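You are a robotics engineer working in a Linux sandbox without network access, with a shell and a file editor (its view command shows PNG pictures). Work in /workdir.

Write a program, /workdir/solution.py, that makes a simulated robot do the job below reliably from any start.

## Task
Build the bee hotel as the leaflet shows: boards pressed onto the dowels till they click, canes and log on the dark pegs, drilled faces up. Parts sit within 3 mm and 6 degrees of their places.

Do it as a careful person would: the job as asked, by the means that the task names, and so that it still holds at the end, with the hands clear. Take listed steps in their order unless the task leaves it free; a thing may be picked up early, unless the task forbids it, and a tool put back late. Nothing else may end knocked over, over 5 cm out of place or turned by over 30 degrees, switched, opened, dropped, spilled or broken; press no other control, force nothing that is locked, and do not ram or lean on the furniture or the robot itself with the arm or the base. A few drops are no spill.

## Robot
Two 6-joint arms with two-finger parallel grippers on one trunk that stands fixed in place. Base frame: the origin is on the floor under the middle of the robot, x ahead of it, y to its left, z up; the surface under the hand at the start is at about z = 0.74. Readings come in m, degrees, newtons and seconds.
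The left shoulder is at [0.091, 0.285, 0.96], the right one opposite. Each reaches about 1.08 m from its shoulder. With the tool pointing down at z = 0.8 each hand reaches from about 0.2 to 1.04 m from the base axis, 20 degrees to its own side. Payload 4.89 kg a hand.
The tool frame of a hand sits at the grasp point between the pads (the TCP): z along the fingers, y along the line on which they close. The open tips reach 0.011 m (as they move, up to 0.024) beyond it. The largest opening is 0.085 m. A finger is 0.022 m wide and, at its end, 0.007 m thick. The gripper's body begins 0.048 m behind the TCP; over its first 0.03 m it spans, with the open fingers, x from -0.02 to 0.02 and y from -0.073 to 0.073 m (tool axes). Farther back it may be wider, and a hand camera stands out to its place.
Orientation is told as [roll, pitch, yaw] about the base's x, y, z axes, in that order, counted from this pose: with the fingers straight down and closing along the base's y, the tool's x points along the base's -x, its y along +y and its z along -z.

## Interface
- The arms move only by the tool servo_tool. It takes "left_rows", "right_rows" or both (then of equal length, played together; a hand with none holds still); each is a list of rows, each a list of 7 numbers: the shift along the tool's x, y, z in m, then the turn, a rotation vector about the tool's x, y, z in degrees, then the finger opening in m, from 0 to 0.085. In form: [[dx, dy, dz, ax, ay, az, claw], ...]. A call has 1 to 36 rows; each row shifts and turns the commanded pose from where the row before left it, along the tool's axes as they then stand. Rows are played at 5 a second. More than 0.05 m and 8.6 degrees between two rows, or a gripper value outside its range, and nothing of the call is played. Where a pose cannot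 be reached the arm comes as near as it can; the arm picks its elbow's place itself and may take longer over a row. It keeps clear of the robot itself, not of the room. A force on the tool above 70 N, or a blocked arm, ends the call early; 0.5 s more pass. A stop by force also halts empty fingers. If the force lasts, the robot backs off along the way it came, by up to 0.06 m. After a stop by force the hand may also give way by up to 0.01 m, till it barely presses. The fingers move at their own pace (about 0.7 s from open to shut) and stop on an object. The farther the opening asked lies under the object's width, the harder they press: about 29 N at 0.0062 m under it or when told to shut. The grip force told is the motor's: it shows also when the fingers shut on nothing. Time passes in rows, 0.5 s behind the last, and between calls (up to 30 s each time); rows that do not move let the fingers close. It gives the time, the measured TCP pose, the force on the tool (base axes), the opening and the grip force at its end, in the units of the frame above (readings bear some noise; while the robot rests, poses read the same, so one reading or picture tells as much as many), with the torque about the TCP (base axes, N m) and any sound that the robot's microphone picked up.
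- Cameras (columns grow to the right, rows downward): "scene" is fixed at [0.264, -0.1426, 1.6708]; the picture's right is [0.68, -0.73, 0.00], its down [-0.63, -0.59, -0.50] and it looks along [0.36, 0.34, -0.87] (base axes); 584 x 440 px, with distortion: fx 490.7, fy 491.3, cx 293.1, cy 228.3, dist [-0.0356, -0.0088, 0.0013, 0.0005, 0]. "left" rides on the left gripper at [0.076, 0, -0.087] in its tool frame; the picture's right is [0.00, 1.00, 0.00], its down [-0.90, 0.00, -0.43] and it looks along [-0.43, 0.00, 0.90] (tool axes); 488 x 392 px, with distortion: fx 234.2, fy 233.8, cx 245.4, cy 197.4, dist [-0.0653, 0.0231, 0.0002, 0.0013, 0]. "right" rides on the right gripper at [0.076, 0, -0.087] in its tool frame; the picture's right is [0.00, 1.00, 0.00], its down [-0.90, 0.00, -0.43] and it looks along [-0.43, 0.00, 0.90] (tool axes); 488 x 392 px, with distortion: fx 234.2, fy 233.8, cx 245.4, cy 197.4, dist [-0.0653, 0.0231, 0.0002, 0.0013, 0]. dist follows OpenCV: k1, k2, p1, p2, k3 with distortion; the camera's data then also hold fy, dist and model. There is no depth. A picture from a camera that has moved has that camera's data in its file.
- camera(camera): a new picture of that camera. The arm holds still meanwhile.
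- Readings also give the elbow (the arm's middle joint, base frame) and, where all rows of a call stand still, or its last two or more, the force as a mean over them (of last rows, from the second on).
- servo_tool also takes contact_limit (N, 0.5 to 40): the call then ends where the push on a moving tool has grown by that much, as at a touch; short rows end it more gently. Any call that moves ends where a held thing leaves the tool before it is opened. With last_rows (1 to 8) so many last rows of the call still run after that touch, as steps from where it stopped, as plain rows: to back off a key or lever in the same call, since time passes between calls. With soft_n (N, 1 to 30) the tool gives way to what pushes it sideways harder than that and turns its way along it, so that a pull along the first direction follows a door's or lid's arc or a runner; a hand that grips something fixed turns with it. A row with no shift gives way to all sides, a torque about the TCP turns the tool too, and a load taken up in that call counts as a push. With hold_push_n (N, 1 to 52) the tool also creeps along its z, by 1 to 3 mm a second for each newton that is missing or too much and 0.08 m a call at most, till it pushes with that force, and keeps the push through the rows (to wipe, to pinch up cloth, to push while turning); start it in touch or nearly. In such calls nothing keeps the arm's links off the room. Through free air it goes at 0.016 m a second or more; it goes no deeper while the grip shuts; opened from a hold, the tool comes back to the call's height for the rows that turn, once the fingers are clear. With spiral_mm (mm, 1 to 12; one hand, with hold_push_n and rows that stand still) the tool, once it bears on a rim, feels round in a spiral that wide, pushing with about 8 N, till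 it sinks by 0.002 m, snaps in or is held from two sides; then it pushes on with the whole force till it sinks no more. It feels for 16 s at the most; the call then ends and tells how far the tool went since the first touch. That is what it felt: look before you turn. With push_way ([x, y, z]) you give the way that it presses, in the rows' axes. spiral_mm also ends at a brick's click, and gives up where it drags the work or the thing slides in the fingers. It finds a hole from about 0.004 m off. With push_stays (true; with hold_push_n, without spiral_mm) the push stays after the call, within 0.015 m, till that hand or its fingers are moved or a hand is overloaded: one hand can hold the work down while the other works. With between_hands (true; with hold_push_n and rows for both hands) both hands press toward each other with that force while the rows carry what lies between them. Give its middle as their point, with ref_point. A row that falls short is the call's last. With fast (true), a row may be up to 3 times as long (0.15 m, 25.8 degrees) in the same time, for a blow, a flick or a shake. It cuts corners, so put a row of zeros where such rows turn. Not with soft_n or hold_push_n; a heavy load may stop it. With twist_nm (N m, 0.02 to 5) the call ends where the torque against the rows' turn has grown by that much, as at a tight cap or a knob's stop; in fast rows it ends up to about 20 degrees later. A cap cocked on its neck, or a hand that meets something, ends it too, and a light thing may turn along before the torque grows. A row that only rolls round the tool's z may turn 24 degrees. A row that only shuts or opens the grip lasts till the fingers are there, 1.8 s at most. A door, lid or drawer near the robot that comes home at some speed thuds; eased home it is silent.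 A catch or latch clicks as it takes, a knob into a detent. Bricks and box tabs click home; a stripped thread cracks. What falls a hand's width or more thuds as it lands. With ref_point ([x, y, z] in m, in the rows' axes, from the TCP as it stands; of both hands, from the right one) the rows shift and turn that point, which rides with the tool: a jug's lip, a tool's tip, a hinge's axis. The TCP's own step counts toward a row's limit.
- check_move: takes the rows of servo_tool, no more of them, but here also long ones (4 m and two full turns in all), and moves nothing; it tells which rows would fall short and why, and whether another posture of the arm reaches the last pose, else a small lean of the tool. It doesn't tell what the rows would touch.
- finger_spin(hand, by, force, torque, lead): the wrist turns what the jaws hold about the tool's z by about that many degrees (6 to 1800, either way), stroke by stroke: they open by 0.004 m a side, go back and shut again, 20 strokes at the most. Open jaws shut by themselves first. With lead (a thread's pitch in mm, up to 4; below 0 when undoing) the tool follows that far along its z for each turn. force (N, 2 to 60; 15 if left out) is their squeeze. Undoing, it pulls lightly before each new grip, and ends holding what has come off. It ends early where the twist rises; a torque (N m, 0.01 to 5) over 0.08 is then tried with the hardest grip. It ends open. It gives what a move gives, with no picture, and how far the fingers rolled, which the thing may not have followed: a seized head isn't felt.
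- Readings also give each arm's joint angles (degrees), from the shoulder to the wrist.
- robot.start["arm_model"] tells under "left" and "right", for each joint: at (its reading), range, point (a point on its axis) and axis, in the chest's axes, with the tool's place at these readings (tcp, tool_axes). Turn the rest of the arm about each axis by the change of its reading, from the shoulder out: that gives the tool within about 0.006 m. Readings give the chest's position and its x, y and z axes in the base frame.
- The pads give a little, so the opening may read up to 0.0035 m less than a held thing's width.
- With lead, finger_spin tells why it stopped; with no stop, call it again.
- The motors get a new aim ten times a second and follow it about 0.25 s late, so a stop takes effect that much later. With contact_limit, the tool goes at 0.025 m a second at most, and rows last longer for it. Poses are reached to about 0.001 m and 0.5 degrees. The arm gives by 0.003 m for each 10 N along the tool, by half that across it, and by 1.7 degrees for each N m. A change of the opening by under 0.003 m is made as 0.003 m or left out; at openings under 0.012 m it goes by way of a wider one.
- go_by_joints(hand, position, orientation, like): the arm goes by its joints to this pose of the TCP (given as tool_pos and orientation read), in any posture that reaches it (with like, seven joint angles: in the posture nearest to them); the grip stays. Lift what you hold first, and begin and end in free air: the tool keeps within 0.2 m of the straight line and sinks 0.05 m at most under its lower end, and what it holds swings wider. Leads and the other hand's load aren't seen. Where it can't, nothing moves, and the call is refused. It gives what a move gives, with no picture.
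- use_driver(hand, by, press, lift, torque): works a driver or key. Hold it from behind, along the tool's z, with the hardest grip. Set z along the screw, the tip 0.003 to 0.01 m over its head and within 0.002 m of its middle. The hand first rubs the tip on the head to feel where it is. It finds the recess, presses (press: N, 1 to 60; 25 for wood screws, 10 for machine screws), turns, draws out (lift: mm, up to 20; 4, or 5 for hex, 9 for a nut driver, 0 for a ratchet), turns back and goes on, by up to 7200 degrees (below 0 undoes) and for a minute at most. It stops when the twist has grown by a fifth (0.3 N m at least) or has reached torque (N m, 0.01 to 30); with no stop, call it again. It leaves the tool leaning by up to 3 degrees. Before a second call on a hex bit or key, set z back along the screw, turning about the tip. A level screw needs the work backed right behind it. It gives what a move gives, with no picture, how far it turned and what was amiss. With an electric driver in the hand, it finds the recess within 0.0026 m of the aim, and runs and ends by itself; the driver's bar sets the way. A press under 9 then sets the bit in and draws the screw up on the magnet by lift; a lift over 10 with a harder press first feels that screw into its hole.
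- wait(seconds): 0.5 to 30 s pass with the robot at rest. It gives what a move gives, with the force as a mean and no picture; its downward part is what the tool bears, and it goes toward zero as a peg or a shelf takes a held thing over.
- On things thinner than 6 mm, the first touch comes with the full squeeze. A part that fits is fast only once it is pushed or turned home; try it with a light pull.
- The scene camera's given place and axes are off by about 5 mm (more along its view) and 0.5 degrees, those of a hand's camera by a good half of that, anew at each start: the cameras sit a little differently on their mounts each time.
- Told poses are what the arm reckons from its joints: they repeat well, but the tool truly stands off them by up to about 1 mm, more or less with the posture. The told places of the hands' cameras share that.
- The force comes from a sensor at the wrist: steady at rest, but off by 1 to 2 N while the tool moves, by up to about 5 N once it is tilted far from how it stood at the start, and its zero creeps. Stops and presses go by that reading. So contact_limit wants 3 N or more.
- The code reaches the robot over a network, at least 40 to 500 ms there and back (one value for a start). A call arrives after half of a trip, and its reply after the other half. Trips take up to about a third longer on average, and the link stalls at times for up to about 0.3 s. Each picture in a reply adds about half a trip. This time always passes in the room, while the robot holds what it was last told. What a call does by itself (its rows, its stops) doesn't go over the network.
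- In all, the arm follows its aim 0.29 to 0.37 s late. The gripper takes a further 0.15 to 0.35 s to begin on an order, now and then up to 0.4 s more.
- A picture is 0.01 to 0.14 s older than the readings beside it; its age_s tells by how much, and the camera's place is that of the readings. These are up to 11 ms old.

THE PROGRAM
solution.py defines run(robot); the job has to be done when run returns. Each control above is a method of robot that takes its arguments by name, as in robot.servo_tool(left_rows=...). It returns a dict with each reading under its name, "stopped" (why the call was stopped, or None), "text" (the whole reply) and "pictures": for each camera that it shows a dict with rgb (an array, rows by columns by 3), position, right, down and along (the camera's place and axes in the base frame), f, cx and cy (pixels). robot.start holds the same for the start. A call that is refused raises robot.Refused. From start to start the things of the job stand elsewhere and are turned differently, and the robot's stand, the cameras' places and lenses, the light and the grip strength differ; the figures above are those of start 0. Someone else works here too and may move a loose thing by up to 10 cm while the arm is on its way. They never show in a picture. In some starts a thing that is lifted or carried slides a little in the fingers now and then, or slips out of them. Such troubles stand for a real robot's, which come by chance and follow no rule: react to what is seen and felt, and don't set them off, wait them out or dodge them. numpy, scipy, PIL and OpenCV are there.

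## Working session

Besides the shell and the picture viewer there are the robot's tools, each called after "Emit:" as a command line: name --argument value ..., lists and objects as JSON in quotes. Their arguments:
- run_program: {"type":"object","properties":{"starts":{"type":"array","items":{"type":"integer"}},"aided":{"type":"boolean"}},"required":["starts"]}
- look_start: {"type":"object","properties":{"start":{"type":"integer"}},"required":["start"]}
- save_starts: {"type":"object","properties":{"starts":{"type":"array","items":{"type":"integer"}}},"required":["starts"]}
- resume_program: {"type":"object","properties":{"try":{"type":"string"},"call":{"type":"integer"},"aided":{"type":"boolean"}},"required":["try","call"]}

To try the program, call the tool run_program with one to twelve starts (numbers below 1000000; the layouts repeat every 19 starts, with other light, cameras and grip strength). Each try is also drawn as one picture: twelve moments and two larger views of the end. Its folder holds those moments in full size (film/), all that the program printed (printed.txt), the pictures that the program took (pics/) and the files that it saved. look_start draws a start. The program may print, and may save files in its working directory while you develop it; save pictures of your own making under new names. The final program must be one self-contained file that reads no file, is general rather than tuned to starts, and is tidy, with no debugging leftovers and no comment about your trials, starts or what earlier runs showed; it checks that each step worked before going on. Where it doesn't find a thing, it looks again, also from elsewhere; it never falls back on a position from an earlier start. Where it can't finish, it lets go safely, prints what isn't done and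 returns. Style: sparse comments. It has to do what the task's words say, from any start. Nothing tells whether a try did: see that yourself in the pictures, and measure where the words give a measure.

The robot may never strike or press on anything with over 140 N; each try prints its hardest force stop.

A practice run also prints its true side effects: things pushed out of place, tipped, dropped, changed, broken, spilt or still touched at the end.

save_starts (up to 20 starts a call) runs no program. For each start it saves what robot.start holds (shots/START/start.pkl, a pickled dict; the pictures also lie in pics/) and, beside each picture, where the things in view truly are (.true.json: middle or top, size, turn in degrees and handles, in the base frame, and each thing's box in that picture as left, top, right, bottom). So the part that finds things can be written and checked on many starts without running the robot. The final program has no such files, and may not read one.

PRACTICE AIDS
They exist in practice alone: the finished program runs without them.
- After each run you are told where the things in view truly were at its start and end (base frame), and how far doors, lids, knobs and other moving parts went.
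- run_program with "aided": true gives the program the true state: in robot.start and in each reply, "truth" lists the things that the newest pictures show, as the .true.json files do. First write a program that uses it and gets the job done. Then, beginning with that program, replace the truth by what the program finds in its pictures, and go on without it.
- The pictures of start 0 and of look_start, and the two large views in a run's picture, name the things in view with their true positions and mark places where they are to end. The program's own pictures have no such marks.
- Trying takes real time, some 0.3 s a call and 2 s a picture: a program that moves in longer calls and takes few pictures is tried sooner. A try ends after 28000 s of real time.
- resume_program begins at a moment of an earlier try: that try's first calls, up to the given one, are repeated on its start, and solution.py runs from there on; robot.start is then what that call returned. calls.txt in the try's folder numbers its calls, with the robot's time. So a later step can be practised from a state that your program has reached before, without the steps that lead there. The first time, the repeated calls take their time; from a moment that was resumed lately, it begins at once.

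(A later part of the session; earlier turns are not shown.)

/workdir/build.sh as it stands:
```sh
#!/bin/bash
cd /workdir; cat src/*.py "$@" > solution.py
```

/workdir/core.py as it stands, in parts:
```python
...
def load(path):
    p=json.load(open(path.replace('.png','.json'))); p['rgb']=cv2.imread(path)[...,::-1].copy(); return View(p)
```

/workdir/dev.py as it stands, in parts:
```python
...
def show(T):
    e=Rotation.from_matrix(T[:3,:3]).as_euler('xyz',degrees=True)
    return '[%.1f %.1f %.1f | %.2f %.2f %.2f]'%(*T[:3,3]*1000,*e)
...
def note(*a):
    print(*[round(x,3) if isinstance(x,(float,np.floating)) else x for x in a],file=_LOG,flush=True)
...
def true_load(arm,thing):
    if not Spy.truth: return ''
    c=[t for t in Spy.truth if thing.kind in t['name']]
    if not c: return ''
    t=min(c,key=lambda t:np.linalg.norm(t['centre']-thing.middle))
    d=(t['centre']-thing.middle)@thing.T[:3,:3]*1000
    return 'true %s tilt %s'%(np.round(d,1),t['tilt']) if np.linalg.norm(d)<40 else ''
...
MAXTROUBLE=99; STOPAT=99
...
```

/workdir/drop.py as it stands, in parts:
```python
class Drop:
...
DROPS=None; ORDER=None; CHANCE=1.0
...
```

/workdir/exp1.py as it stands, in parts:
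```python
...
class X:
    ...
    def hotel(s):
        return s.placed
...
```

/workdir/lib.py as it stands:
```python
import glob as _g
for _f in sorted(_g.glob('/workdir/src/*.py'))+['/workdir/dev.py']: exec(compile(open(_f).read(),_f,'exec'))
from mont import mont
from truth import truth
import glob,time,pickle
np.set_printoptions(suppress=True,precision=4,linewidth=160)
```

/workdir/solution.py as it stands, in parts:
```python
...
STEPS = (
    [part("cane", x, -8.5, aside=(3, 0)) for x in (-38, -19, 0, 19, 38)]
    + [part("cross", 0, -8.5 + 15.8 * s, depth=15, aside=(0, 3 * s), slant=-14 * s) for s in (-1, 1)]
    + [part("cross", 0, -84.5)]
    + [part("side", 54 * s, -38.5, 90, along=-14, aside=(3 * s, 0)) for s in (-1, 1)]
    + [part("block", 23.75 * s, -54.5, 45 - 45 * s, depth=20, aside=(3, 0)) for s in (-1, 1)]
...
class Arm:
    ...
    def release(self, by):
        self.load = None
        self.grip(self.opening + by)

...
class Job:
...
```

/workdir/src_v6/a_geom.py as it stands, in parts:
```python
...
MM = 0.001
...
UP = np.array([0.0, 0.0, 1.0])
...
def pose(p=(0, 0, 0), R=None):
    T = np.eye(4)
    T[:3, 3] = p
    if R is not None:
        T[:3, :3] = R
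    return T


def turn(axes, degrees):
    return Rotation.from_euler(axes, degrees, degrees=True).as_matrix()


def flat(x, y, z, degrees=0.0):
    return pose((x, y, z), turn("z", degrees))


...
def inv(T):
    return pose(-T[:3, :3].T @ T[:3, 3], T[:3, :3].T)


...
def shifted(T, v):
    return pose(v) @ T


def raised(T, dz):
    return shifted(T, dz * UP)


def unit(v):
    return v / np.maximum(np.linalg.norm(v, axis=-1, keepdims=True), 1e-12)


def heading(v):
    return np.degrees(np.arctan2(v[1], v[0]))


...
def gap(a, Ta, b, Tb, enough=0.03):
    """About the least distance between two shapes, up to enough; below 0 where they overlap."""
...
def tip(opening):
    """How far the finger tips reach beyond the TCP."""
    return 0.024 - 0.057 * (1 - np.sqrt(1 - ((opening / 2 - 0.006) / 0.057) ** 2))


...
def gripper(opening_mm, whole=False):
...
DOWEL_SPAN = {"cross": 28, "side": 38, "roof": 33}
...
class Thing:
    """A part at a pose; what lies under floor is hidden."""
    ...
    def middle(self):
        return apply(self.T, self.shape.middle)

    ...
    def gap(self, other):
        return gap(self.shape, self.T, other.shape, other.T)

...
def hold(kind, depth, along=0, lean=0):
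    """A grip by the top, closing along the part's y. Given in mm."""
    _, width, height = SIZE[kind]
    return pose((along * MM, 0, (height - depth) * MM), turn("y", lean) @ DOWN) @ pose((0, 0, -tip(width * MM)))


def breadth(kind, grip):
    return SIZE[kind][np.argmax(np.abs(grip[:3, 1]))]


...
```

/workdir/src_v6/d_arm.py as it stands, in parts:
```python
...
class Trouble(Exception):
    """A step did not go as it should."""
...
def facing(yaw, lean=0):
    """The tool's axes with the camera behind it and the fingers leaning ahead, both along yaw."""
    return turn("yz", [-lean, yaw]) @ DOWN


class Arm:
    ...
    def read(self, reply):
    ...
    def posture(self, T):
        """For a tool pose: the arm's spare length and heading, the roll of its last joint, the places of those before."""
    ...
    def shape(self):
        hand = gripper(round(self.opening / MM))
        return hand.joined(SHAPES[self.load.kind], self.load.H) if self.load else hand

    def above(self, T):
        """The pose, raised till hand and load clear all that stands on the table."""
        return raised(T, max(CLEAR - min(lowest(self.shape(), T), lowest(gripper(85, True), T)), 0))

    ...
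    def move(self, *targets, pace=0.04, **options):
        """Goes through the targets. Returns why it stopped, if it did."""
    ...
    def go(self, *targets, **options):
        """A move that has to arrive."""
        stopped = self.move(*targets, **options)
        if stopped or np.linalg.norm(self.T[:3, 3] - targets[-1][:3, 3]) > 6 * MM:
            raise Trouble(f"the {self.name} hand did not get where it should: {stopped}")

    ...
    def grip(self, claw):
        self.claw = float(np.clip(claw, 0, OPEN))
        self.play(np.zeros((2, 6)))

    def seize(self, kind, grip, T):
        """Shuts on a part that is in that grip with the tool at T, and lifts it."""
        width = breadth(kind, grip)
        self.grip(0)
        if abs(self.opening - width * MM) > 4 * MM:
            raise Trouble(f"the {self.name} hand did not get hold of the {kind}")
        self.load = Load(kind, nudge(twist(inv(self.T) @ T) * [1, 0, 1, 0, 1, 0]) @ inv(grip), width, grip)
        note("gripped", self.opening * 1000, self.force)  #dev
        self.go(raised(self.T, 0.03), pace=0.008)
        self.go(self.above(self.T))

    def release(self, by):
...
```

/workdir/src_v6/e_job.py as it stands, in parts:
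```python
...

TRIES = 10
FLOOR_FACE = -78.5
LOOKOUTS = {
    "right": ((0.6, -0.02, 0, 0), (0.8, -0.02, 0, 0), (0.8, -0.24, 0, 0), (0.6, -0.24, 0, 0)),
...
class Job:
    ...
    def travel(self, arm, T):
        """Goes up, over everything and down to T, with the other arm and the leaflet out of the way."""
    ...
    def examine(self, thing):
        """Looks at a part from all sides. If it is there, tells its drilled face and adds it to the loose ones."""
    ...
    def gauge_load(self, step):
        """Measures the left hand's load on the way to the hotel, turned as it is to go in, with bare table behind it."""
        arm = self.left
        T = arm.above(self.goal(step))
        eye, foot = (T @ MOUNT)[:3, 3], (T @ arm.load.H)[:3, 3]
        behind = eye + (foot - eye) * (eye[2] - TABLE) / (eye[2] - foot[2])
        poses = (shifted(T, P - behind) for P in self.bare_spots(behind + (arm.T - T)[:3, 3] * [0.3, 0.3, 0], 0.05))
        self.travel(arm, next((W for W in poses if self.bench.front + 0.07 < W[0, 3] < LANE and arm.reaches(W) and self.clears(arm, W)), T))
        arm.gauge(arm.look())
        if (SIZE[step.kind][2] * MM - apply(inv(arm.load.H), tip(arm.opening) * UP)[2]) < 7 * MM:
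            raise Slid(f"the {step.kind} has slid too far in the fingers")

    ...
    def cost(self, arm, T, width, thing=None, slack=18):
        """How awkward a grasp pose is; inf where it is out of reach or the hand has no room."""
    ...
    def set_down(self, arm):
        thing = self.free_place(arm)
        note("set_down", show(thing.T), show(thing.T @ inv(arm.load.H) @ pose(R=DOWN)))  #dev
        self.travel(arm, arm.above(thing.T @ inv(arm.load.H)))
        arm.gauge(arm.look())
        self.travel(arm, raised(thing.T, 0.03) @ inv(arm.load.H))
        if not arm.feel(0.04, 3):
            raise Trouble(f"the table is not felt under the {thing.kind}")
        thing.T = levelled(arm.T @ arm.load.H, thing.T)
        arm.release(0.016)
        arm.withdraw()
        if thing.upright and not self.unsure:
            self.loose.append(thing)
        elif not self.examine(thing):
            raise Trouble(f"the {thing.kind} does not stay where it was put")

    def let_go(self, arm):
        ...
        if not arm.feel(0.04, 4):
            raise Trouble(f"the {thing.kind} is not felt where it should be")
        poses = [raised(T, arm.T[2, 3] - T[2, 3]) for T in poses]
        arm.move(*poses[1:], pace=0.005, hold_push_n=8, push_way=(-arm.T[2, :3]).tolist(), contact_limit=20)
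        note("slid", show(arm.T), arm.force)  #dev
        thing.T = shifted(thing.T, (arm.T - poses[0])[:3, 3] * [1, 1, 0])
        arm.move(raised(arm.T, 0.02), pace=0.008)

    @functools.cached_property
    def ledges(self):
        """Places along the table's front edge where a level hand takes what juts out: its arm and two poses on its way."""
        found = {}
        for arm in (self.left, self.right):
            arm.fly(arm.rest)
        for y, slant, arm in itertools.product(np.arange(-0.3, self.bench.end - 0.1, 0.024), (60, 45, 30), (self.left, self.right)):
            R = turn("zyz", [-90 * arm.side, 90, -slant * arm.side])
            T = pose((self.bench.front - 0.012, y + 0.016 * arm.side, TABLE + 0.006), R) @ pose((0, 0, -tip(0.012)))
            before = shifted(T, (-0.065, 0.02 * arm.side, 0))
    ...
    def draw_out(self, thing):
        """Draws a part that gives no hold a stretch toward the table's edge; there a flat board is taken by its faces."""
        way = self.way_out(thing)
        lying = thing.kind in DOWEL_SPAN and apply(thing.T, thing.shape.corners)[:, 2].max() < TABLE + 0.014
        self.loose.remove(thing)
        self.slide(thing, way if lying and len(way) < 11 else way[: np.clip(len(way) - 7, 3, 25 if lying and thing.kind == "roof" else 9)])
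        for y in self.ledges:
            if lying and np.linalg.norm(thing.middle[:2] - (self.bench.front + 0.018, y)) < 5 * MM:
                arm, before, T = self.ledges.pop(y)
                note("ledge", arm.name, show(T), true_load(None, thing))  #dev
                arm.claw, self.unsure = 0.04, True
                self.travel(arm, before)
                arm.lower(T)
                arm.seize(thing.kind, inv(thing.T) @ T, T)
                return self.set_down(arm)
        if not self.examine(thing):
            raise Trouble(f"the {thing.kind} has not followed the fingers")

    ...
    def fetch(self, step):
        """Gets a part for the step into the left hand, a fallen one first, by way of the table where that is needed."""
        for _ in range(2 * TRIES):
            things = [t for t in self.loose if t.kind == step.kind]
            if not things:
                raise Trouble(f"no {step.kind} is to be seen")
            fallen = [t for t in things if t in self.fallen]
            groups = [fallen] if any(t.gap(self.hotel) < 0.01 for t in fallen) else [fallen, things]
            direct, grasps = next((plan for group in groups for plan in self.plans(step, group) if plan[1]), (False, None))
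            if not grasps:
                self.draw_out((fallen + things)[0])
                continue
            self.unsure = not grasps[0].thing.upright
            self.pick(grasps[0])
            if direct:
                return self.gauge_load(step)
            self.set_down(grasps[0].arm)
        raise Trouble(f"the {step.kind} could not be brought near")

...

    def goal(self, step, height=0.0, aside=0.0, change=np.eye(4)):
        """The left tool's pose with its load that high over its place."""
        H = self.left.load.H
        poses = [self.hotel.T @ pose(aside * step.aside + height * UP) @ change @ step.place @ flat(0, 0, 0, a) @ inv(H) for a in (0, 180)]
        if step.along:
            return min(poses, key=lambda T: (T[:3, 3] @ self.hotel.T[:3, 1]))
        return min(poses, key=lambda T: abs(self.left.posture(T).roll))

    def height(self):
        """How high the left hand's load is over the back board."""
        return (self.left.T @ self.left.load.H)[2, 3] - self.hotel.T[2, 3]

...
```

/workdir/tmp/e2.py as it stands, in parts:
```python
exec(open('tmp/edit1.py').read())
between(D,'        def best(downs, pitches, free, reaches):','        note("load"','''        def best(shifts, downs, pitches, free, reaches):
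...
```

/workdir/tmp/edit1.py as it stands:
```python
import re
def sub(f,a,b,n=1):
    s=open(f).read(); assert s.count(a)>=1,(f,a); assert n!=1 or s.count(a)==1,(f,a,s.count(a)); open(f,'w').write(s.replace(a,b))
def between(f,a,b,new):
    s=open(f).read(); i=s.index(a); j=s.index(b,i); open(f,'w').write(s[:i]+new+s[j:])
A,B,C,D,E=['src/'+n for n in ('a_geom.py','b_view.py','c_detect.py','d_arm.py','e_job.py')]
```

View /workdir/tmp/m.png

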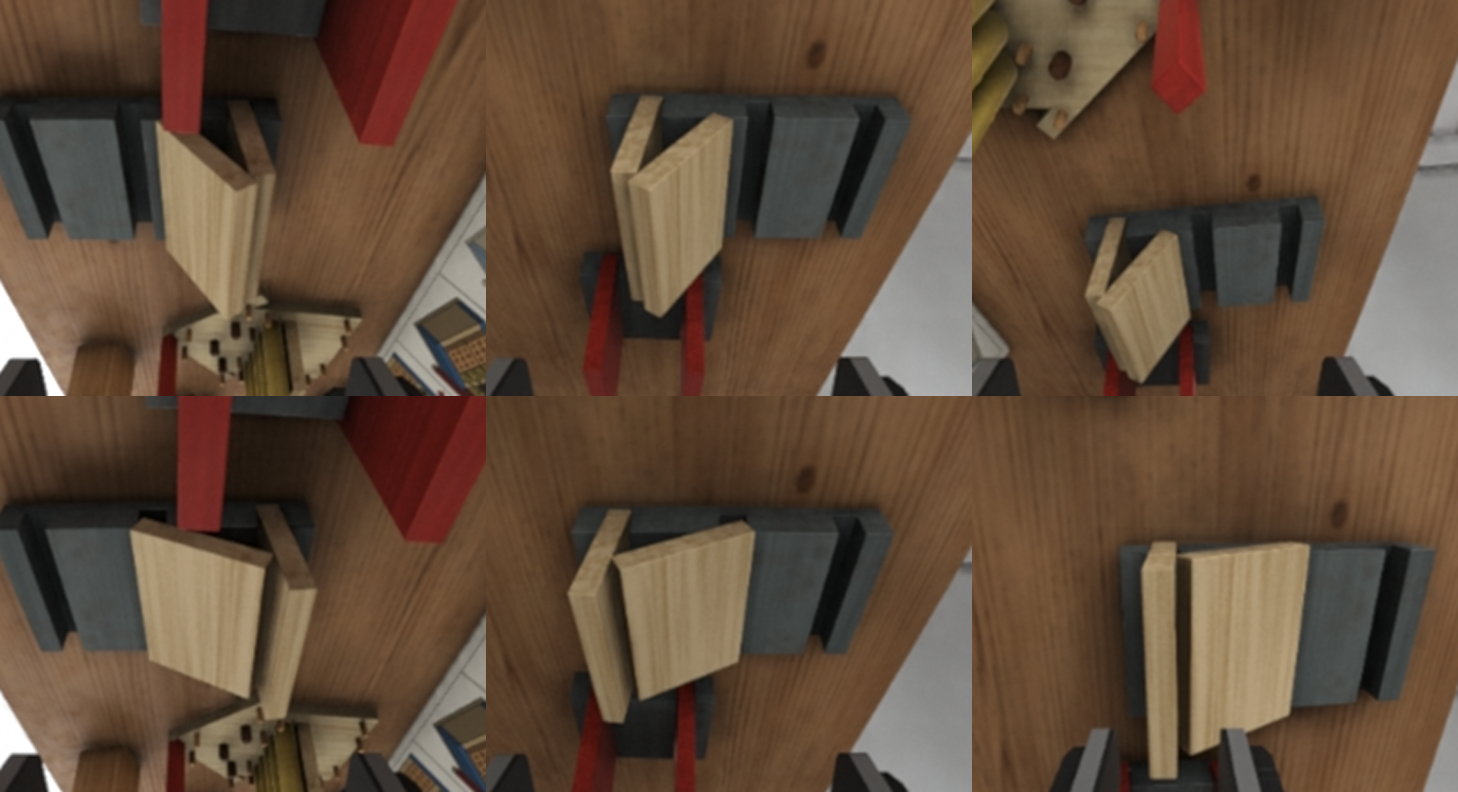

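```bash
cd /workdir && export OMP_NUM_THREADS=1 OPENBLAS_NUM_THREADS=1 && cat > tmp/e80.py <<'E0'
exec(open('tmp/edit1.py').read())
between(E,'    def goal(self, step','    def height(self)','''    def orient(self, step):
        """Settles which way round the left hand's load goes in."""
        arm, half = self.left, flat(0, 0, 0, 180)
        poses = self.goal(step), self.goal(step, change=step.place @ half @ inv(step.place))
        kept, turned = (T[:3, 3] @ self.hotel.T[:3, 1] if step.along else abs(arm.posture(T).roll) for T in poses)
        if turned < kept:
            arm.load = arm.load._replace(H=arm.load.H @ half, grip=half @ arm.load.grip)

    def goal(self, step, height=0.0, aside=0.0, change=np.eye(4)):
        """The left tool's pose with its load that high over its place."""
        return self.hotel.T @ pose(aside * step.aside + height * UP) @ change @ step.place @ inv(self.left.load.H)

''')
sub(E,'''        arm = self.left
        T = arm.above(self.goal(step))
        eye''','''        arm = self.left
        self.orient(step)
        T = arm.above(self.goal(step))
        eye''')
sub(D,'''        self.go(raised(self.T, 0.03), pace=0.008)
        self.go(self.above(self.T))
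''','''        self.go(raised(self.T, 0.03), pace=0.008)
        f = self.force; self.read(self.robot.wait(seconds=0.5)); note("weight", kind, f0, f1, f, self.force, self.force - f1)  #dev
''')
sub(D,'''        width = breadth(kind, grip)
        self.grip(0)
''','''        width = breadth(kind, grip)
        f0 = self.force; self.read(self.robot.wait(seconds=0.5)); f1 = self.force  #dev
        self.grip(0)
''')
sub(D,'and lifts it."""','and lifts it off its seat."""')
sub(E,'''                arm.seize(thing.kind, inv(thing.T) @ T, T)
''','''                arm.seize(thing.kind, inv(thing.T) @ T, T)
                arm.go(arm.above(arm.T))
''')
sub(E,'''    @functools.cached_property
    def ledges''','''    def shove(self, thing):
        """Pushes a board that leans on something along its length, till one end gives a hold. Returns whether it could."""
        if thing.kind not in DOWEL_SPAN or abs(thing.T[2, 1]) > 0.96:
            return False
        along, hand, options = unit(np.cross(thing.T[:3, 1], UP)), gripper(0, True), [(np.inf,)]
        others = [t for t in self.things + self.racks if t is not thing]
        for way in (along, -along):
            moved = Thing(thing.kind, shifted(thing.T, SHOVE * way))
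            if any(moved.gap(t) < min(thing.gap(t), 0) - 2 * MM for t in others):
                continue
            room = min(self.bench.room(moved.middle[None] + thing.shape.radius * way)[0], 0.05)
            for arm, yaw, low in itertools.product((self.left, self.right), range(0, 360, 90), (0, 0.012)):
                P = thing.middle + low * np.cross(thing.T[:3, 1], along) - 8 * MM * UP
                T = pose(P, facing(heading(way) + yaw)) @ pose((0, 0, -tip(0)))
                start = next(W for W in (shifted(T, -2 * MM * k * way) for k in itertools.count(15)) if gap(hand, W, thing.shape, thing.T) > 6 * MM)
                end = shifted(start, (SHOVE + 7 * MM) * way)
                options.append((sum(self.cost(arm, W, 0, thing, 0) for W in (start, end)) + 40 * (low - room), arm, start, end, moved))
        cost, *plan = min(options, key=lambda o: o[0])
        note("shove", thing.kind, show(thing.T), cost, true_load(None, thing))  #dev
        if np.isfinite(cost):
            arm, start, end, moved = plan
            self.loose.remove(thing)
            arm.claw = 0
            self.travel(arm, start)
            arm.move(end, pace=0.005, contact_limit=4)
            arm.move(shifted(arm.T, (start - end)[:3, 3] / 4), pace=0.005)
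            self.follow(moved)
        return np.isfinite(cost)

    def follow(self, thing):
        if not self.examine(thing):
            raise Trouble(f"the {thing.kind} is not where the fingers left it")

    @functools.cached_property
    def ledges''')
sub(E,'''        if not self.examine(thing):
            raise Trouble(f"the {thing.kind} has not followed the fingers")
''','''        self.follow(thing)
''')
sub(E,'''        elif not self.examine(thing):
            raise Trouble(f"the {thing.kind} does not stay where it was put")
''','''        else:
            self.follow(thing)
''')
sub(E,'''                self.draw_out((fallen + things)[0])
                continue
''','''                if not self.shove((fallen + things)[0]):
                    self.draw_out((fallen + things)[0])
                continue
''')
sub(E,'TRIES = 10\n','TRIES = 10\nSHOVE = 0.03\n')
E0
python3 tmp/e80.py && cat > t71.py <<'E'
exec(open('lib.py').read())
# slope direction sign check
for deg in (25,-25,155,-155,60,-60):
  for yaw in (0,130):
    T=pose(R=turn('xz',[deg,yaw])); n=T[:3,1]; along=unit(np.cross(n,UP)); print(deg,yaw,np.round(np.cross(n,along),2))
E
python3 t71.py
```

```text
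25 0 [ 0.    0.42 -0.91]
25 130 [-0.32 -0.27 -0.91]
-25 0 [ 0.   -0.42 -0.91]
-25 130 [ 0.32  0.27 -0.91]
155 0 [-0.   -0.42 -0.91]
155 130 [ 0.32  0.27 -0.91]
-155 0 [ 0.    0.42 -0.91]
-155 130 [-0.32 -0.27 -0.91]
60 0 [ 0.    0.87 -0.5 ]
60 130 [-0.66 -0.56 -0.5 ]
-60 0 [ 0.   -0.87 -0.5 ]
-60 130 [ 0.66  0.56 -0.5 ]
```

```bash
cd /workdir && cp tmp/x.py tmp/x_swung.py && cat > tmp/x.py <<'E'

STEPS[5]=STEPS[5]._replace(slant=0,depth=28)
ORDER=[7,5,8,15]; STOPAT=4; MAXTROUBLE=16; DROPS=[]
_pick=Job.pick
class X: done=set()
def _pk(self,grasp):
    n=len(self.built); _pick(self,grasp)
    if n in X.done: return
    X.done.add(n); rng=np.random.default_rng([Drop.seed,n,3]); arm=grasp.arm; t=grasp.thing
    mates=[o for o in self.loose if o.kind==t.kind]
    d=unit((min(mates,key=lambda o:np.linalg.norm(o.middle-t.middle)).middle-t.middle)*[1,1,0])
    h=rng.uniform(0.015,0.09); off=d*rng.uniform(0.005,0.025)+np.cross(d,UP)*rng.uniform(-0.015,0.015)+h*UP
    R=Rotation.from_rotvec(np.cross(UP,d)*np.radians(rng.uniform(0,7))).as_matrix()
    arm.go(pose(arm.T[:3,3]+off,R@arm.T[:3,:3])); kind=arm.load.kind; arm.release(0.01); arm.grip(0)
    note('DROPPED',kind,show(arm.T)); raise Trouble('let go on purpose')
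Job.pick=_pk
E
./build.sh dev.py drop.py tmp/x.py && python3 -m py_compile solution.py
```

```text
(no output)
```

Emit:
run_program --starts '[77,78,79,80,81,82,83,84]' --aided true

```text
start 77: the program crashed; ended at 1008 s after 464 calls; force stops 0; side effects: none; picture: runs/043_start77/film.png
truly, at the start (base frame, m): back board middle [0.832, 0.268, 0.796], turned 4.0 degrees; cross board middle [0.615, 0.428, 0.783], turned -89.0 degrees; cross board middle [0.675, 0.43, 0.783], turned -89.0 degrees; cross board middle [0.735, 0.431, 0.783], turned -89.0 degrees; side board middle [0.704, 0.107, 0.783], turned -78.0 degrees; roof board middle [0.774, 0.594, 0.798], turned -128.0 degrees; side board middle [0.716, 0.048, 0.783], turned -78.0 degrees; roof board middle [0.826, 0.554, 0.798], turned -128.0 degrees; drilled block middle [0.921, 0.035, 0.782], turned 62.0 degrees; drilled block middle [0.644, -0.031, 0.782], turned -50.0 degrees; drilled log middle [0.669, 0.284, 0.782], turned -135.0 degrees; bamboo cane middle [0.732, -0.034, 0.794], turned -101.0 degrees; bamboo cane middle [0.723, -0.081, 0.794], turned -101.0 degrees; bamboo cane middle [0.713, -0.128, 0.794], turned -101.0 degrees; bamboo cane middle [0.779, -0.043, 0.794], turned -101.0 degrees; bamboo cane middle [0.77, -0.09, 0.794], turned -101.0 degrees
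truly, at the end (base frame, m): back board middle [0.832, 0.267, 0.796], turned 4.0 degrees; cross board middle [0.838, 0.183, 0.787], turned -175.0 degrees; cross board middle [0.834, 0.243, 0.787], turned -176.0 degrees; cross board middle [0.793, 0.427, 0.746], turned -89.0 degrees; side board middle [0.781, 0.224, 0.787], turned -176.0 degrees; roof board middle [0.705, 0.61, 0.76], turned -128.0 degrees; side board middle [0.716, 0.048, 0.783], turned -78.0 degrees; roof board middle [0.789, 0.306, 0.802], turned -131.0 degrees; drilled block middle [0.921, 0.035, 0.782], turned 62.0 degrees; drilled block middle [0.644, -0.031, 0.782], turned -50.0 degrees; drilled log middle [0.669, 0.284, 0.782], turned -135.0 degrees; bamboo cane middle [0.732, -0.034, 0.794], turned -101.0 degrees; bamboo cane middle [0.723, -0.081, 0.794], turned -101.0 degrees; bamboo cane middle [0.713, -0.128, 0.794], turned -101.0 degrees; bamboo cane middle [0.779, -0.043, 0.794], turned -101.0 degrees; bamboo cane middle [0.77, -0.09, 0.794], turned -101.0 degrees
part 1: let go on purpose
part 2: let go on purpose
part 3: let go on purpose
part 4: let go on purpose
stop

start 78: the program crashed; ended at 1093 s after 503 calls; force stops 0; side effects: bh roof0 on the floor; picture: runs/043_start78/film.png
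truly, at the start (base frame, m): back board middle [0.819, 0.183, 0.796], turned 102.0 degrees; cross board middle [0.699, 0.377, 0.783], turned -98.0 degrees; cross board middle [0.758, 0.369, 0.783], turned -98.0 degrees; cross board middle [0.818, 0.361, 0.783], turned -98.0 degrees; side board middle [0.73, 0.045, 0.783], turned -91.0 degrees; roof board middle [0.613, 0.543, 0.798], turned -88.0 degrees; side board middle [0.729, -0.015, 0.783], turned -91.0 degrees; roof board middle [0.679, 0.545, 0.798], turned -88.0 degrees; drilled block middle [0.622, 0.165, 0.782], turned -150.0 degrees; drilled block middle [0.815, -0.282, 0.782], turned 160.0 degrees; drilled log middle [0.628, -0.09, 0.782], turned 136.0 degrees; bamboo cane middle [0.695, -0.102, 0.794], turned -91.0 degrees; bamboo cane middle [0.694, -0.15, 0.794], turned -91.0 degrees; bamboo cane middle [0.693, -0.198, 0.794], turned -91.0 degrees; bamboo cane middle [0.743, -0.103, 0.794], turned -91.0 degrees; bamboo cane middle [0.742, -0.151, 0.794], turned -91.0 degrees
truly, at the end (base frame, m): back board middle [0.819, 0.183, 0.796], turned 102.0 degrees; cross board middle [0.902, 0.2, 0.787], turned 101.0 degrees; cross board middle [0.843, 0.188, 0.787], turned -78.0 degrees; cross board middle [0.818, 0.361, 0.783], turned -98.0 degrees; side board middle [0.868, 0.138, 0.787], turned -78.0 degrees; roof board middle [0.591, 0.629, 0.05], turned -175.0 degrees; side board middle [0.729, -0.015, 0.783], turned -91.0 degrees; roof board middle [0.786, 0.136, 0.802], turned 147.0 degrees; drilled block middle [0.622, 0.165, 0.782], turned -150.0 degrees; drilled block middle [0.815, -0.282, 0.782], turned 160.0 degrees; drilled log middle [0.628, -0.09, 0.782], turned 136.0 degrees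; bamboo cane middle [0.695, -0.102, 0.794], turned -91.0 degrees; bamboo cane middle [0.694, -0.15, 0.794], turned -91.0 degrees; bamboo cane middle [0.693, -0.198, 0.794], turned -91.0 degrees; bamboo cane middle [0.743, -0.103, 0.794], turned -91.0 degrees; bamboo cane middle [0.742, -0.151, 0.794], turned -91.0 degrees
part 1: let go on purpose
part 2: let go on purpose
part 3: let go on purpose
part 4: let go on purpose
stop

start 79: the program crashed; ended at 1133 s after 534 calls; force stops 0; side effects: none; picture: runs/043_start79/film.png
truly, at the start (base frame, m): back board middle [0.689, 0.326, 0.796], turned 79.0 degrees; cross board middle [0.682, 0.498, 0.783], turned -95.0 degrees; cross board middle [0.742, 0.493, 0.783], turned -95.0 degrees; cross board middle [0.802, 0.487, 0.783], turned -95.0 degrees; side board middle [0.757, 0.168, 0.783], turned -97.0 degrees; roof board middle [0.79, 0.643, 0.798], turned -96.0 degrees; side board middle [0.75, 0.109, 0.783], turned -97.0 degrees; roof board middle [0.856, 0.636, 0.798], turned -96.0 degrees; drilled block middle [0.874, 0.285, 0.782], turned -167.0 degrees; drilled block middle [0.617, 0.094, 0.782], turned -103.0 degrees; drilled log middle [0.556, -0.047, 0.782], turned -127.0 degrees; bamboo cane middle [0.729, -0.028, 0.794], turned -97.0 degrees; bamboo cane middle [0.723, -0.075, 0.794], turned -97.0 degrees; bamboo cane middle [0.718, -0.123, 0.794], turned -97.0 degrees; bamboo cane middle [0.776, -0.033, 0.794], turned -97.0 degrees; bamboo cane middle [0.771, -0.081, 0.794], turned -97.0 degrees
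truly, at the end (base frame, m): back board middle [0.689, 0.327, 0.796], turned 79.0 degrees; cross board middle [0.772, 0.31, 0.787], turned -101.0 degrees; cross board middle [0.713, 0.322, 0.787], turned -101.0 degrees; cross board middle [0.802, 0.487, 0.783], turned -95.0 degrees; side board middle [0.717, 0.266, 0.787], turned -101.0 degrees; roof board middle [0.64, 0.296, 0.802], turned 124.0 degrees; side board middle [0.75, 0.109, 0.783], turned -97.0 degrees; roof board middle [0.856, 0.636, 0.798], turned -96.0 degrees; drilled block middle [0.874, 0.285, 0.782], turned -167.0 degrees; drilled block middle [0.617, 0.094, 0.782], turned -103.0 degrees; drilled log middle [0.556, -0.047, 0.782], turned -127.0 degrees; bamboo cane middle [0.729, -0.028, 0.794], turned -97.0 degrees; bamboo cane middle [0.723, -0.075, 0.794], turned -97.0 degrees; bamboo cane middle [0.718, -0.123, 0.794], turned -97.0 degrees; bamboo cane middle [0.776, -0.033, 0.794], turned -97.0 degrees; bamboo cane middle [0.771, -0.081, 0.794], turned -97.0 degrees
part 1: let go on purpose
part 2: let go on purpose
part 3: let go on purpose
part 3: the side left the left hand
part 3: the side left the left hand
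part 4: let go on purpose
stop

start 80: the program crashed; ended at 900 s after 389 calls; force stops 0; side effects: none; picture: runs/043_start80/film.png
truly, at the start (base frame, m): back board middle [0.627, 0.146, 0.796], turned 150.0 degrees; cross board middle [0.785, 0.373, 0.783], turned -69.0 degrees; cross board middle [0.842, 0.395, 0.783], turned -69.0 degrees; cross board middle [0.898, 0.416, 0.783], turned -69.0 degrees; side board middle [0.811, 0.126, 0.783], turned -83.0 degrees; roof board middle [0.651, 0.569, 0.798], turned -76.0 degrees; side board middle [0.818, 0.067, 0.783], turned -83.0 degrees; roof board middle [0.715, 0.585, 0.798], turned -76.0 degrees; drilled block middle [0.583, -0.154, 0.782], turned 12.0 degrees; drilled block middle [0.808, -0.261, 0.782], turned 110.0 degrees; drilled log middle [1.015, -0.011, 0.782], turned 136.0 degrees; bamboo cane middle [0.68, -0.03, 0.794], turned -105.0 degrees; bamboo cane middle [0.668, -0.077, 0.794], turned -105.0 degrees; bamboo cane middle [0.655, -0.123, 0.794], turned -105.0 degrees; bamboo cane middle [0.726, -0.043, 0.794], turned -105.0 degrees; bamboo cane middle [0.714, -0.089, 0.794], turned -105.0 degrees
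truly, at the end (base frame, m): back board middle [0.627, 0.146, 0.796], turned 149.0 degrees; cross board middle [0.67, 0.219, 0.787], turned -31.0 degrees; cross board middle [0.842, 0.395, 0.783], turned -69.0 degrees; cross board middle [0.639, 0.167, 0.787], turned -31.0 degrees; side board middle [0.693, 0.152, 0.787], turned -31.0 degrees; roof board middle [0.64, 0.09, 0.802], turned -165.0 degrees; side board middle [0.817, 0.067, 0.783], turned -84.0 degrees; roof board middle [0.715, 0.585, 0.798], turned -76.0 degrees; drilled block middle [0.583, -0.154, 0.782], turned 12.0 degrees; drilled block middle [0.808, -0.261, 0.782], turned 110.0 degrees; drilled log middle [1.015, -0.011, 0.782], turned 136.0 degrees; bamboo cane middle [0.68, -0.03, 0.794], turned -105.0 degrees; bamboo cane middle [0.668, -0.077, 0.794], turned -105.0 degrees; bamboo cane middle [0.655, -0.123, 0.794], turned -105.0 degrees; bamboo cane middle [0.726, -0.043, 0.794], turned -105.0 degrees; bamboo cane middle [0.714, -0.089, 0.794], turned -105.0 degrees
part 1: let go on purpose
part 2: let go on purpose
part 3: let go on purpose
part 4: let go on purpose
stop

start 81: the program crashed; ended at 1468 s after 648 calls; force stops 0; side effects: none; picture: runs/043_start81/film.png
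truly, at the start (base frame, m): back board middle [0.766, 0.28, 0.796], turned -88.0 degrees; cross board middle [0.679, 0.437, 0.783], turned -69.0 degrees; cross board middle [0.735, 0.458, 0.783], turned -69.0 degrees; cross board middle [0.791, 0.479, 0.783], turned -69.0 degrees; side board middle [0.703, 0.124, 0.783], turned -78.0 degrees; roof board middle [0.646, 0.661, 0.798], turned -92.0 degrees; side board middle [0.715, 0.065, 0.783], turned -78.0 degrees; roof board middle [0.712, 0.658, 0.798], turned -92.0 degrees; drilled block middle [0.629, 0.243, 0.782], turned 86.0 degrees; drilled block middle [0.612, -0.024, 0.782], turned 6.0 degrees; drilled log middle [0.778, -0.222, 0.782], turned 80.0 degrees; bamboo cane middle [0.737, -0.014, 0.794], turned -105.0 degrees; bamboo cane middle [0.724, -0.06, 0.794], turned -105.0 degrees; bamboo cane middle [0.712, -0.106, 0.794], turned -105.0 degrees; bamboo cane middle [0.783, -0.026, 0.794], turned -105.0 degrees; bamboo cane middle [0.771, -0.073, 0.794], turned -105.0 degrees
truly, at the end (base frame, m): back board middle [0.766, 0.282, 0.796], turned -87.0 degrees; cross board middle [0.681, 0.277, 0.787], turned -86.0 degrees; cross board middle [0.741, 0.28, 0.787], turned -87.0 degrees; cross board middle [0.791, 0.479, 0.783], turned -69.0 degrees; side board middle [0.724, 0.333, 0.787], turned 94.0 degrees; roof board middle [0.609, 0.668, 0.766], turned -92.0 degrees; side board middle [0.715, 0.065, 0.783], turned -78.0 degrees; roof board middle [0.805, 0.324, 0.802], turned 139.0 degrees; drilled block middle [0.629, 0.243, 0.782], turned 86.0 degrees; drilled block middle [0.612, -0.024, 0.782], turned 6.0 degrees; drilled log middle [0.778, -0.222, 0.782], turned 80.0 degrees; bamboo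 cane middle [0.737, -0.014, 0.794], turned -105.0 degrees; bamboo cane middle [0.724, -0.06, 0.794], turned -105.0 degrees; bamboo cane middle [0.712, -0.106, 0.794], turned -105.0 degrees; bamboo cane middle [0.783, -0.026, 0.794], turned -105.0 degrees; bamboo cane middle [0.771, -0.073, 0.794], turned -105.0 degrees
part 1: let go on purpose
part 1: the left hand met something on its way down
part 2: let go on purpose
part 3: let go on purpose
part 4: let go on purpose
stop

start 82: the program crashed; ended at 930 s after 450 calls; force stops 0; side effects: none; picture: runs/043_start82/film.png
truly, at the start (base frame, m): back board middle [0.614, 0.197, 0.796], turned -96.0 degrees; cross board middle [0.653, 0.421, 0.783], turned -82.0 degrees; cross board middle [0.712, 0.429, 0.783], turned -82.0 degrees; cross board middle [0.772, 0.438, 0.783], turned -82.0 degrees; side board middle [0.734, 0.061, 0.783], turned -91.0 degrees; roof board middle [0.648, 0.569, 0.798], turned -92.0 degrees; side board middle [0.734, 0.001, 0.783], turned -91.0 degrees; roof board middle [0.714, 0.567, 0.798], turned -92.0 degrees; drilled block middle [0.567, 0.025, 0.782], turned 93.0 degrees; drilled block middle [0.574, -0.172, 0.782], turned -105.0 degrees; drilled log middle [0.52, -0.095, 0.782], turned 55.0 degrees; bamboo cane middle [0.68, -0.094, 0.794], turned -109.0 degrees; bamboo cane middle [0.664, -0.139, 0.794], turned -109.0 degrees; bamboo cane middle [0.649, -0.185, 0.794], turned -109.0 degrees; bamboo cane middle [0.725, -0.109, 0.794], turned -109.0 degrees; bamboo cane middle [0.71, -0.155, 0.794], turned -109.0 degrees
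truly, at the end (base frame, m): back board middle [0.614, 0.197, 0.796], turned -96.0 degrees; cross board middle [0.53, 0.205, 0.787], turned 84.0 degrees; cross board middle [0.59, 0.199, 0.787], turned 84.0 degrees; cross board middle [0.813, 0.433, 0.763], turned -81.0 degrees; side board middle [0.581, 0.255, 0.787], turned 85.0 degrees; roof board middle [0.584, 0.545, 0.76], turned -96.0 degrees; side board middle [0.734, 0.001, 0.783], turned -91.0 degrees; roof board middle [0.66, 0.233, 0.802], turned 129.0 degrees; drilled block middle [0.567, 0.025, 0.782], turned 93.0 degrees; drilled block middle [0.574, -0.172, 0.782], turned -105.0 degrees; drilled log middle [0.52, -0.095, 0.782], turned 55.0 degrees; bamboo cane middle [0.68, -0.094, 0.794], turned -109.0 degrees; bamboo cane middle [0.664, -0.139, 0.794], turned -109.0 degrees; bamboo cane middle [0.649, -0.185, 0.794], turned -109.0 degrees; bamboo cane middle [0.725, -0.109, 0.794], turned -109.0 degrees; bamboo cane middle [0.71, -0.155, 0.794], turned -109.0 degrees
part 1: let go on purpose
part 2: let go on purpose
part 3: let go on purpose
part 4: let go on purpose
stop

start 83: the program crashed; ended at 829 s after 394 calls; force stops 0; side effects: none; picture: runs/043_start83/film.png
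truly, at the start (base frame, m): back board middle [0.626, 0.206, 0.796], turned 0.0 degrees; cross board middle [0.673, 0.429, 0.783], turned -98.0 degrees; cross board middle [0.732, 0.42, 0.783], turned -98.0 degrees; cross board middle [0.791, 0.412, 0.783], turned -98.0 degrees; side board middle [0.829, 0.173, 0.783], turned -66.0 degrees; roof board middle [0.622, 0.575, 0.798], turned -63.0 degrees; side board middle [0.854, 0.118, 0.783], turned -66.0 degrees; roof board middle [0.68, 0.606, 0.798], turned -63.0 degrees; drilled block middle [0.583, -0.06, 0.782], turned -82.0 degrees; drilled block middle [0.556, 0.052, 0.782], turned -160.0 degrees; drilled log middle [0.715, -0.181, 0.782], turned 104.0 degrees; bamboo cane middle [0.718, -0.018, 0.794], turned -72.0 degrees; bamboo cane middle [0.733, -0.064, 0.794], turned -72.0 degrees; bamboo cane middle [0.747, -0.11, 0.794], turned -72.0 degrees; bamboo cane middle [0.764, -0.004, 0.794], turned -72.0 degrees; bamboo cane middle [0.778, -0.049, 0.794], turned -72.0 degrees
truly, at the end (base frame, m): back board middle [0.627, 0.205, 0.796], turned 0.0 degrees; cross board middle [0.627, 0.121, 0.787], turned -180.0 degrees; cross board middle [0.627, 0.181, 0.787], turned 180.0 degrees; cross board middle [0.791, 0.412, 0.783], turned -98.0 degrees; side board middle [0.573, 0.167, 0.787], turned 180.0 degrees; roof board middle [0.587, 0.248, 0.802], turned -135.0 degrees; side board middle [0.854, 0.118, 0.783], turned -66.0 degrees; roof board middle [0.68, 0.606, 0.798], turned -63.0 degrees; drilled block middle [0.583, -0.06, 0.782], turned -82.0 degrees; drilled block middle [0.556, 0.052, 0.782], turned -160.0 degrees; drilled log middle [0.715, -0.181, 0.782], turned 104.0 degrees; bamboo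 cane middle [0.718, -0.018, 0.794], turned -72.0 degrees; bamboo cane middle [0.733, -0.064, 0.794], turned -72.0 degrees; bamboo cane middle [0.747, -0.11, 0.794], turned -72.0 degrees; bamboo cane middle [0.764, -0.004, 0.794], turned -72.0 degrees; bamboo cane middle [0.778, -0.049, 0.794], turned -72.0 degrees
part 1: let go on purpose
part 2: let go on purpose
part 3: let go on purpose
part 4: let go on purpose
stop

start 84: the program crashed; ended at 1153 s after 535 calls; force stops 0; side effects: none; picture: runs/043_start84/film.png
truly, at the start (base frame, m): back board middle [0.768, 0.287, 0.796], turned -99.0 degrees; cross board middle [0.689, 0.451, 0.783], turned -77.0 degrees; cross board middle [0.748, 0.465, 0.783], turned -77.0 degrees; cross board middle [0.806, 0.478, 0.783], turned -77.0 degrees; side board middle [0.817, 0.121, 0.783], turned -93.0 degrees; roof board middle [0.671, 0.645, 0.798], turned -57.0 degrees; side board middle [0.814, 0.061, 0.783], turned -93.0 degrees; roof board middle [0.727, 0.681, 0.798], turned -57.0 degrees; drilled block middle [0.611, 0.219, 0.782], turned 43.0 degrees; drilled block middle [0.626, -0.048, 0.782], turned 103.0 degrees; drilled log middle [0.669, 0.128, 0.782], turned 170.0 degrees; bamboo cane middle [0.745, -0.032, 0.794], turned -99.0 degrees; bamboo cane middle [0.737, -0.079, 0.794], turned -99.0 degrees; bamboo cane middle [0.73, -0.127, 0.794], turned -99.0 degrees; bamboo cane middle [0.792, -0.04, 0.794], turned -99.0 degrees; bamboo cane middle [0.785, -0.087, 0.794], turned -99.0 degrees
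truly, at the end (base frame, m): back board middle [0.768, 0.286, 0.796], turned -99.0 degrees; cross board middle [0.685, 0.299, 0.787], turned -99.0 degrees; cross board middle [0.744, 0.29, 0.787], turned -99.0 degrees; cross board middle [0.805, 0.479, 0.783], turned -78.0 degrees; side board middle [0.72, 0.089, 0.775], turned -30.0 degrees; roof board middle [0.816, 0.319, 0.802], turned -54.0 degrees; side board middle [0.738, 0.346, 0.787], turned -99.0 degrees; roof board middle [0.727, 0.681, 0.798], turned -57.0 degrees; drilled block middle [0.611, 0.219, 0.782], turned 43.0 degrees; drilled block middle [0.626, -0.048, 0.782], turned 103.0 degrees; drilled log middle [0.669, 0.128, 0.782], turned 170.0 degrees; bamboo cane middle [0.745, -0.032, 0.794], turned -99.0 degrees; bamboo cane middle [0.737, -0.079, 0.794], turned -99.0 degrees; bamboo cane middle [0.73, -0.127, 0.794], turned -99.0 degrees; bamboo cane middle [0.792, -0.04, 0.794], turned -99.0 degrees; bamboo cane middle [0.785, -0.087, 0.794], turned -99.0 degrees
part 1: let go on purpose
part 2: let go on purpose
part 3: let go on purpose
part 4: let go on purpose
stop
```

```bash
cd /workdir; cat runs/043_start7[789]/log.txt runs/043_start80/log.txt | grep "^weight" | cut -c1-170 | head -40; grep -H "^shove" runs/043_*/log.txt | cut -c1-170
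```

```text
weight cross [-0.4 -0.5 -0.4] [ 0.  -0.4  0. ] [ 0.1 -0.1 -1.8] [-0.3 -0.5 -1.6] [-0.3 -0.1 -1.6]
weight cross [ 0.8  0.2 -0.9] [ 0.6  0.1 -1.2] [ 1.2 -0.8 -2.3] [ 1.   0.  -2.4] [ 0.4 -0.1 -1.2]
weight cross [-1.1 -2.3  0.9] [-0.8 -2.   1.1] [-1.4 -2.2  0.3] [-1.4 -2.4 -0.2] [-0.6 -0.4 -1.3]
weight cross [ 0.7  0.  -1.6] [ 0.7  0.6 -1.3] [ 1.1  0.1 -2.4] [ 1.2  0.  -2.6] [ 0.5 -0.6 -1.3]
weight cross [-0.5 -0.2 -0.1] [-0.2  0.   0.2] [-0.2  0.1 -1.4] [-0.5  0.1 -1.5] [-0.3  0.1 -1.7]
weight cross [ 0.1  0.  -0.5] [ 0.2 -0.2 -0.1] [ 0.1 -0.3 -0.9] [ 0.2 -0.2 -1.4] [ 0.   0.  -1.3]
weight cross [-0.1 -0.5  0.2] [-0.3 -0.4  0.4] [-0.2 -0.4 -1.2] [-0.2 -0.1 -1.4] [ 0.1  0.3 -1.8]
weight side [-0.6  0.   0. ] [-0.6 -0.1  0.1] [-0.5 -0.2 -1.1] [-0.4 -0.2 -1.2] [ 0.2 -0.1 -1.3]
weight side [ 0.   0.  -0.3] [ 0.4  0.1 -0.2] [-0.1 -0.2 -1.6] [-0.6 -0.3 -1.3] [-1.  -0.4 -1.1]
weight roof [ 0.3 -0.1 -0.2] [ 0.1 -0.1 -0.1] [ 0.3 -0.3 -1.4] [ 0.2  0.  -1.3] [ 0.1  0.1 -1.2]
weight roof [-0.6  0.  -0.1] [-0.3  0.1 -0.2] [-0.4 -0.1 -1.5] [-0.1  0.  -1.5] [ 0.2 -0.1 -1.3]
weight cross [ 0.1 -0.3 -0.1] [ 0.   0.1 -0.1] [-0.1  0.2 -1.4] [ 0.3 -0.3 -1.5] [ 0.3 -0.4 -1.4]
weight cross [-1.2 -1.4 -2.3] [-1.2 -1.3 -2.4] [-1.5 -1.  -3.8] [-1.4 -1.2 -3.5] [-0.2  0.1 -1.1]
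weight cross [-0.5 -2.  -1.4] [-0.6 -2.  -1.6] [-0.2 -1.9 -2.5] [-0.7 -2.2 -2.9] [-0.1 -0.2 -1.3]
weight cross [-1.4 -0.3 -2.3] [-1.5  0.  -1.9] [-1.2 -0.8 -2.9] [-1.  -1.  -3.1] [ 0.5 -1.  -1.2]
weight cross [-0.1  0.2  0.2] [-0.3  0.   0.3] [ 0.  -0.2 -1.2] [-0.1  0.  -1.1] [ 0.2  0.  -1.4]
weight cross [ 0.  -0.2  0.2] [ 0.  -0.3  0. ] [ 0.  -0.2 -1. ] [ 0.1  0.  -1.2] [ 0.1  0.3 -1.2]
weight cross [ 1.2 -2.5  0.6] [ 1.2 -2.7  0.4] [ 1.1 -2.9 -0.9] [ 1.1 -3.  -1. ] [-0.1 -0.3 -1.4]
weight cross [ 1.9 -0.7  2.6] [ 2.3 -0.5  2.3] [ 1.8 -0.7  1.4] [ 2.  -0.8  1.3] [-0.3 -0.3 -1. ]
weight cross [ 0.5 -0.5 -0.2] [ 0.5 -0.5  0.4] [ 0.6 -0.4 -0.6] [ 0.9 -0.4 -0.8] [ 0.4  0.1 -1.2]
weight side [ 0.7 -0.6  0.1] [ 0.8 -0.4  0.1] [ 0.4 -0.6 -0.9] [ 0.8  0.  -1. ] [ 0.   0.4 -1.1]
weight side [0.8 0.  0.3] [ 0.5 -0.3  0.4] [ 0.9  0.2 -1. ] [ 0.6 -0.1 -1.2] [ 0.1  0.2 -1.6]
weight roof [ 1.  -0.1  0.2] [0.7 0.4 0. ] [ 1.1 -0.2 -1.4] [ 1.1  0.2 -1.1] [ 0.4 -0.2 -1.1]
weight roof [ 0.7  0.  -0.2] [ 0.5  0.1 -0.3] [ 0.6  0.3 -1.4] [ 0.6 -0.1 -1.6] [ 0.1 -0.2 -1.3]
weight cross [-0.2 -0.5 -0.1] [-0.1 -0.5  0. ] [-0.2 -0.4 -0.4] [ 0.1 -0.5 -0.6] [ 0.2  0.  -0.6]
weight cross [-0.1  0.   0.4] [-0.3 -0.2  0.6] [ 0.2  0.1 -0.7] [ 0.2  0.  -0.8] [ 0.5  0.2 -1.4]
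weight cross [ 0.  -0.4  0.7] [ 0.1 -0.7  0.8] [ 0.3 -0.6 -0.7] [ 0.3 -0.4 -0.6] [ 0.2  0.3 -1.4]
weight cross [-1.7  0.5  1.2] [-1.5  0.3  1.3] [-1.4  0.6 -0.3] [-1.3  0.6 -0.5] [ 0.2  0.3 -1.8]
weight cross [-0.7  1.6  0.1] [-0.6  1.5  0. ] [-0.7  1.5 -0.8] [-0.7  1.6 -0.8] [-0.1  0.1 -0.8]
weight cross [ 0.  -0.1  0.5] [ 0.  -0.3  0.5] [ 0.  -0.3 -0.3] [-0.1  0.  -0.2] [-0.1  0.3 -0.7]
weight side [-0.1 -0.5  0.7] [-0.3 -0.5  0.7] [ 0.   0.  -0.3] [ 0.3  0.  -0.3] [ 0.6  0.5 -1. ]
weight side [ 0.8 -0.5  0. ] [ 0.8 -0.7  0. ] [ 0.3 -0.9 -1.1] [ 0.3 -0.7 -1.3] [-0.5  0.  -1.3]
weight side [ 0.5 -0.2 -0.6] [ 0.4 -0.1 -0.2] [ 0.6 -0.2 -1.2] [ 0.6 -0.2 -1.3] [ 0.2 -0.1 -1.1]
weight side [-0.5  1.6 -0.2] [-0.5  1.4 -0.1] [-0.1  1.5 -1.8] [ 0.   1.4 -1.8] [ 0.5  0.  -1.7]
weight side [ 0.3 -0.1  0.1] [ 0.2 -0.5  0.1] [ 0.  -0.4 -1.1] [ 0.4 -0.3 -1. ] [ 0.2  0.2 -1.1]
weight roof [-0.2 -0.1  0.3] [ 0.1 -0.3  0.4] [ 0.  -0.2 -1.3] [-0.2  0.1 -1.2] [-0.3  0.4 -1.6]
weight roof [ 0.2 -0.1 -0.2] [ 0.1  0.1 -0.1] [-0.1 -0.1 -1.4] [ 0.4 -0.2 -1.3] [ 0.3 -0.3 -1.2]
weight cross [ 0.   0.  -0.2] [-0.3  0.1  0. ] [-0.2  0.2 -0.6] [ 0.   0.2 -0.8] [ 0.3  0.1 -0.8]
weight cross [-0.1  0.  -0.6] [-0.4 -0.2 -0.6] [-0.2  0.1 -0.8] [ 0.   0.  -1.1] [ 0.4  0.2 -0.5]
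weight cross [ 1.7  0.1 -0.7] [ 1.7 -0.3 -0.7] [ 1.4 -0.1 -1.4] [ 1.5  0.  -1.4] [-0.2  0.3 -0.7]
runs/043_start81/log.txt:shove side [703.8 139.4 776.6 | -116.42 0.09 11.86] 0.262 true [-0.3  0.   0. ] tilt 116
runs/043_start81/log.txt:shove side [676.0 138.2 774.2 | -114.09 -0.17 11.34] -0.464 true [ 0.3 -0.2  0.3] tilt 114
```

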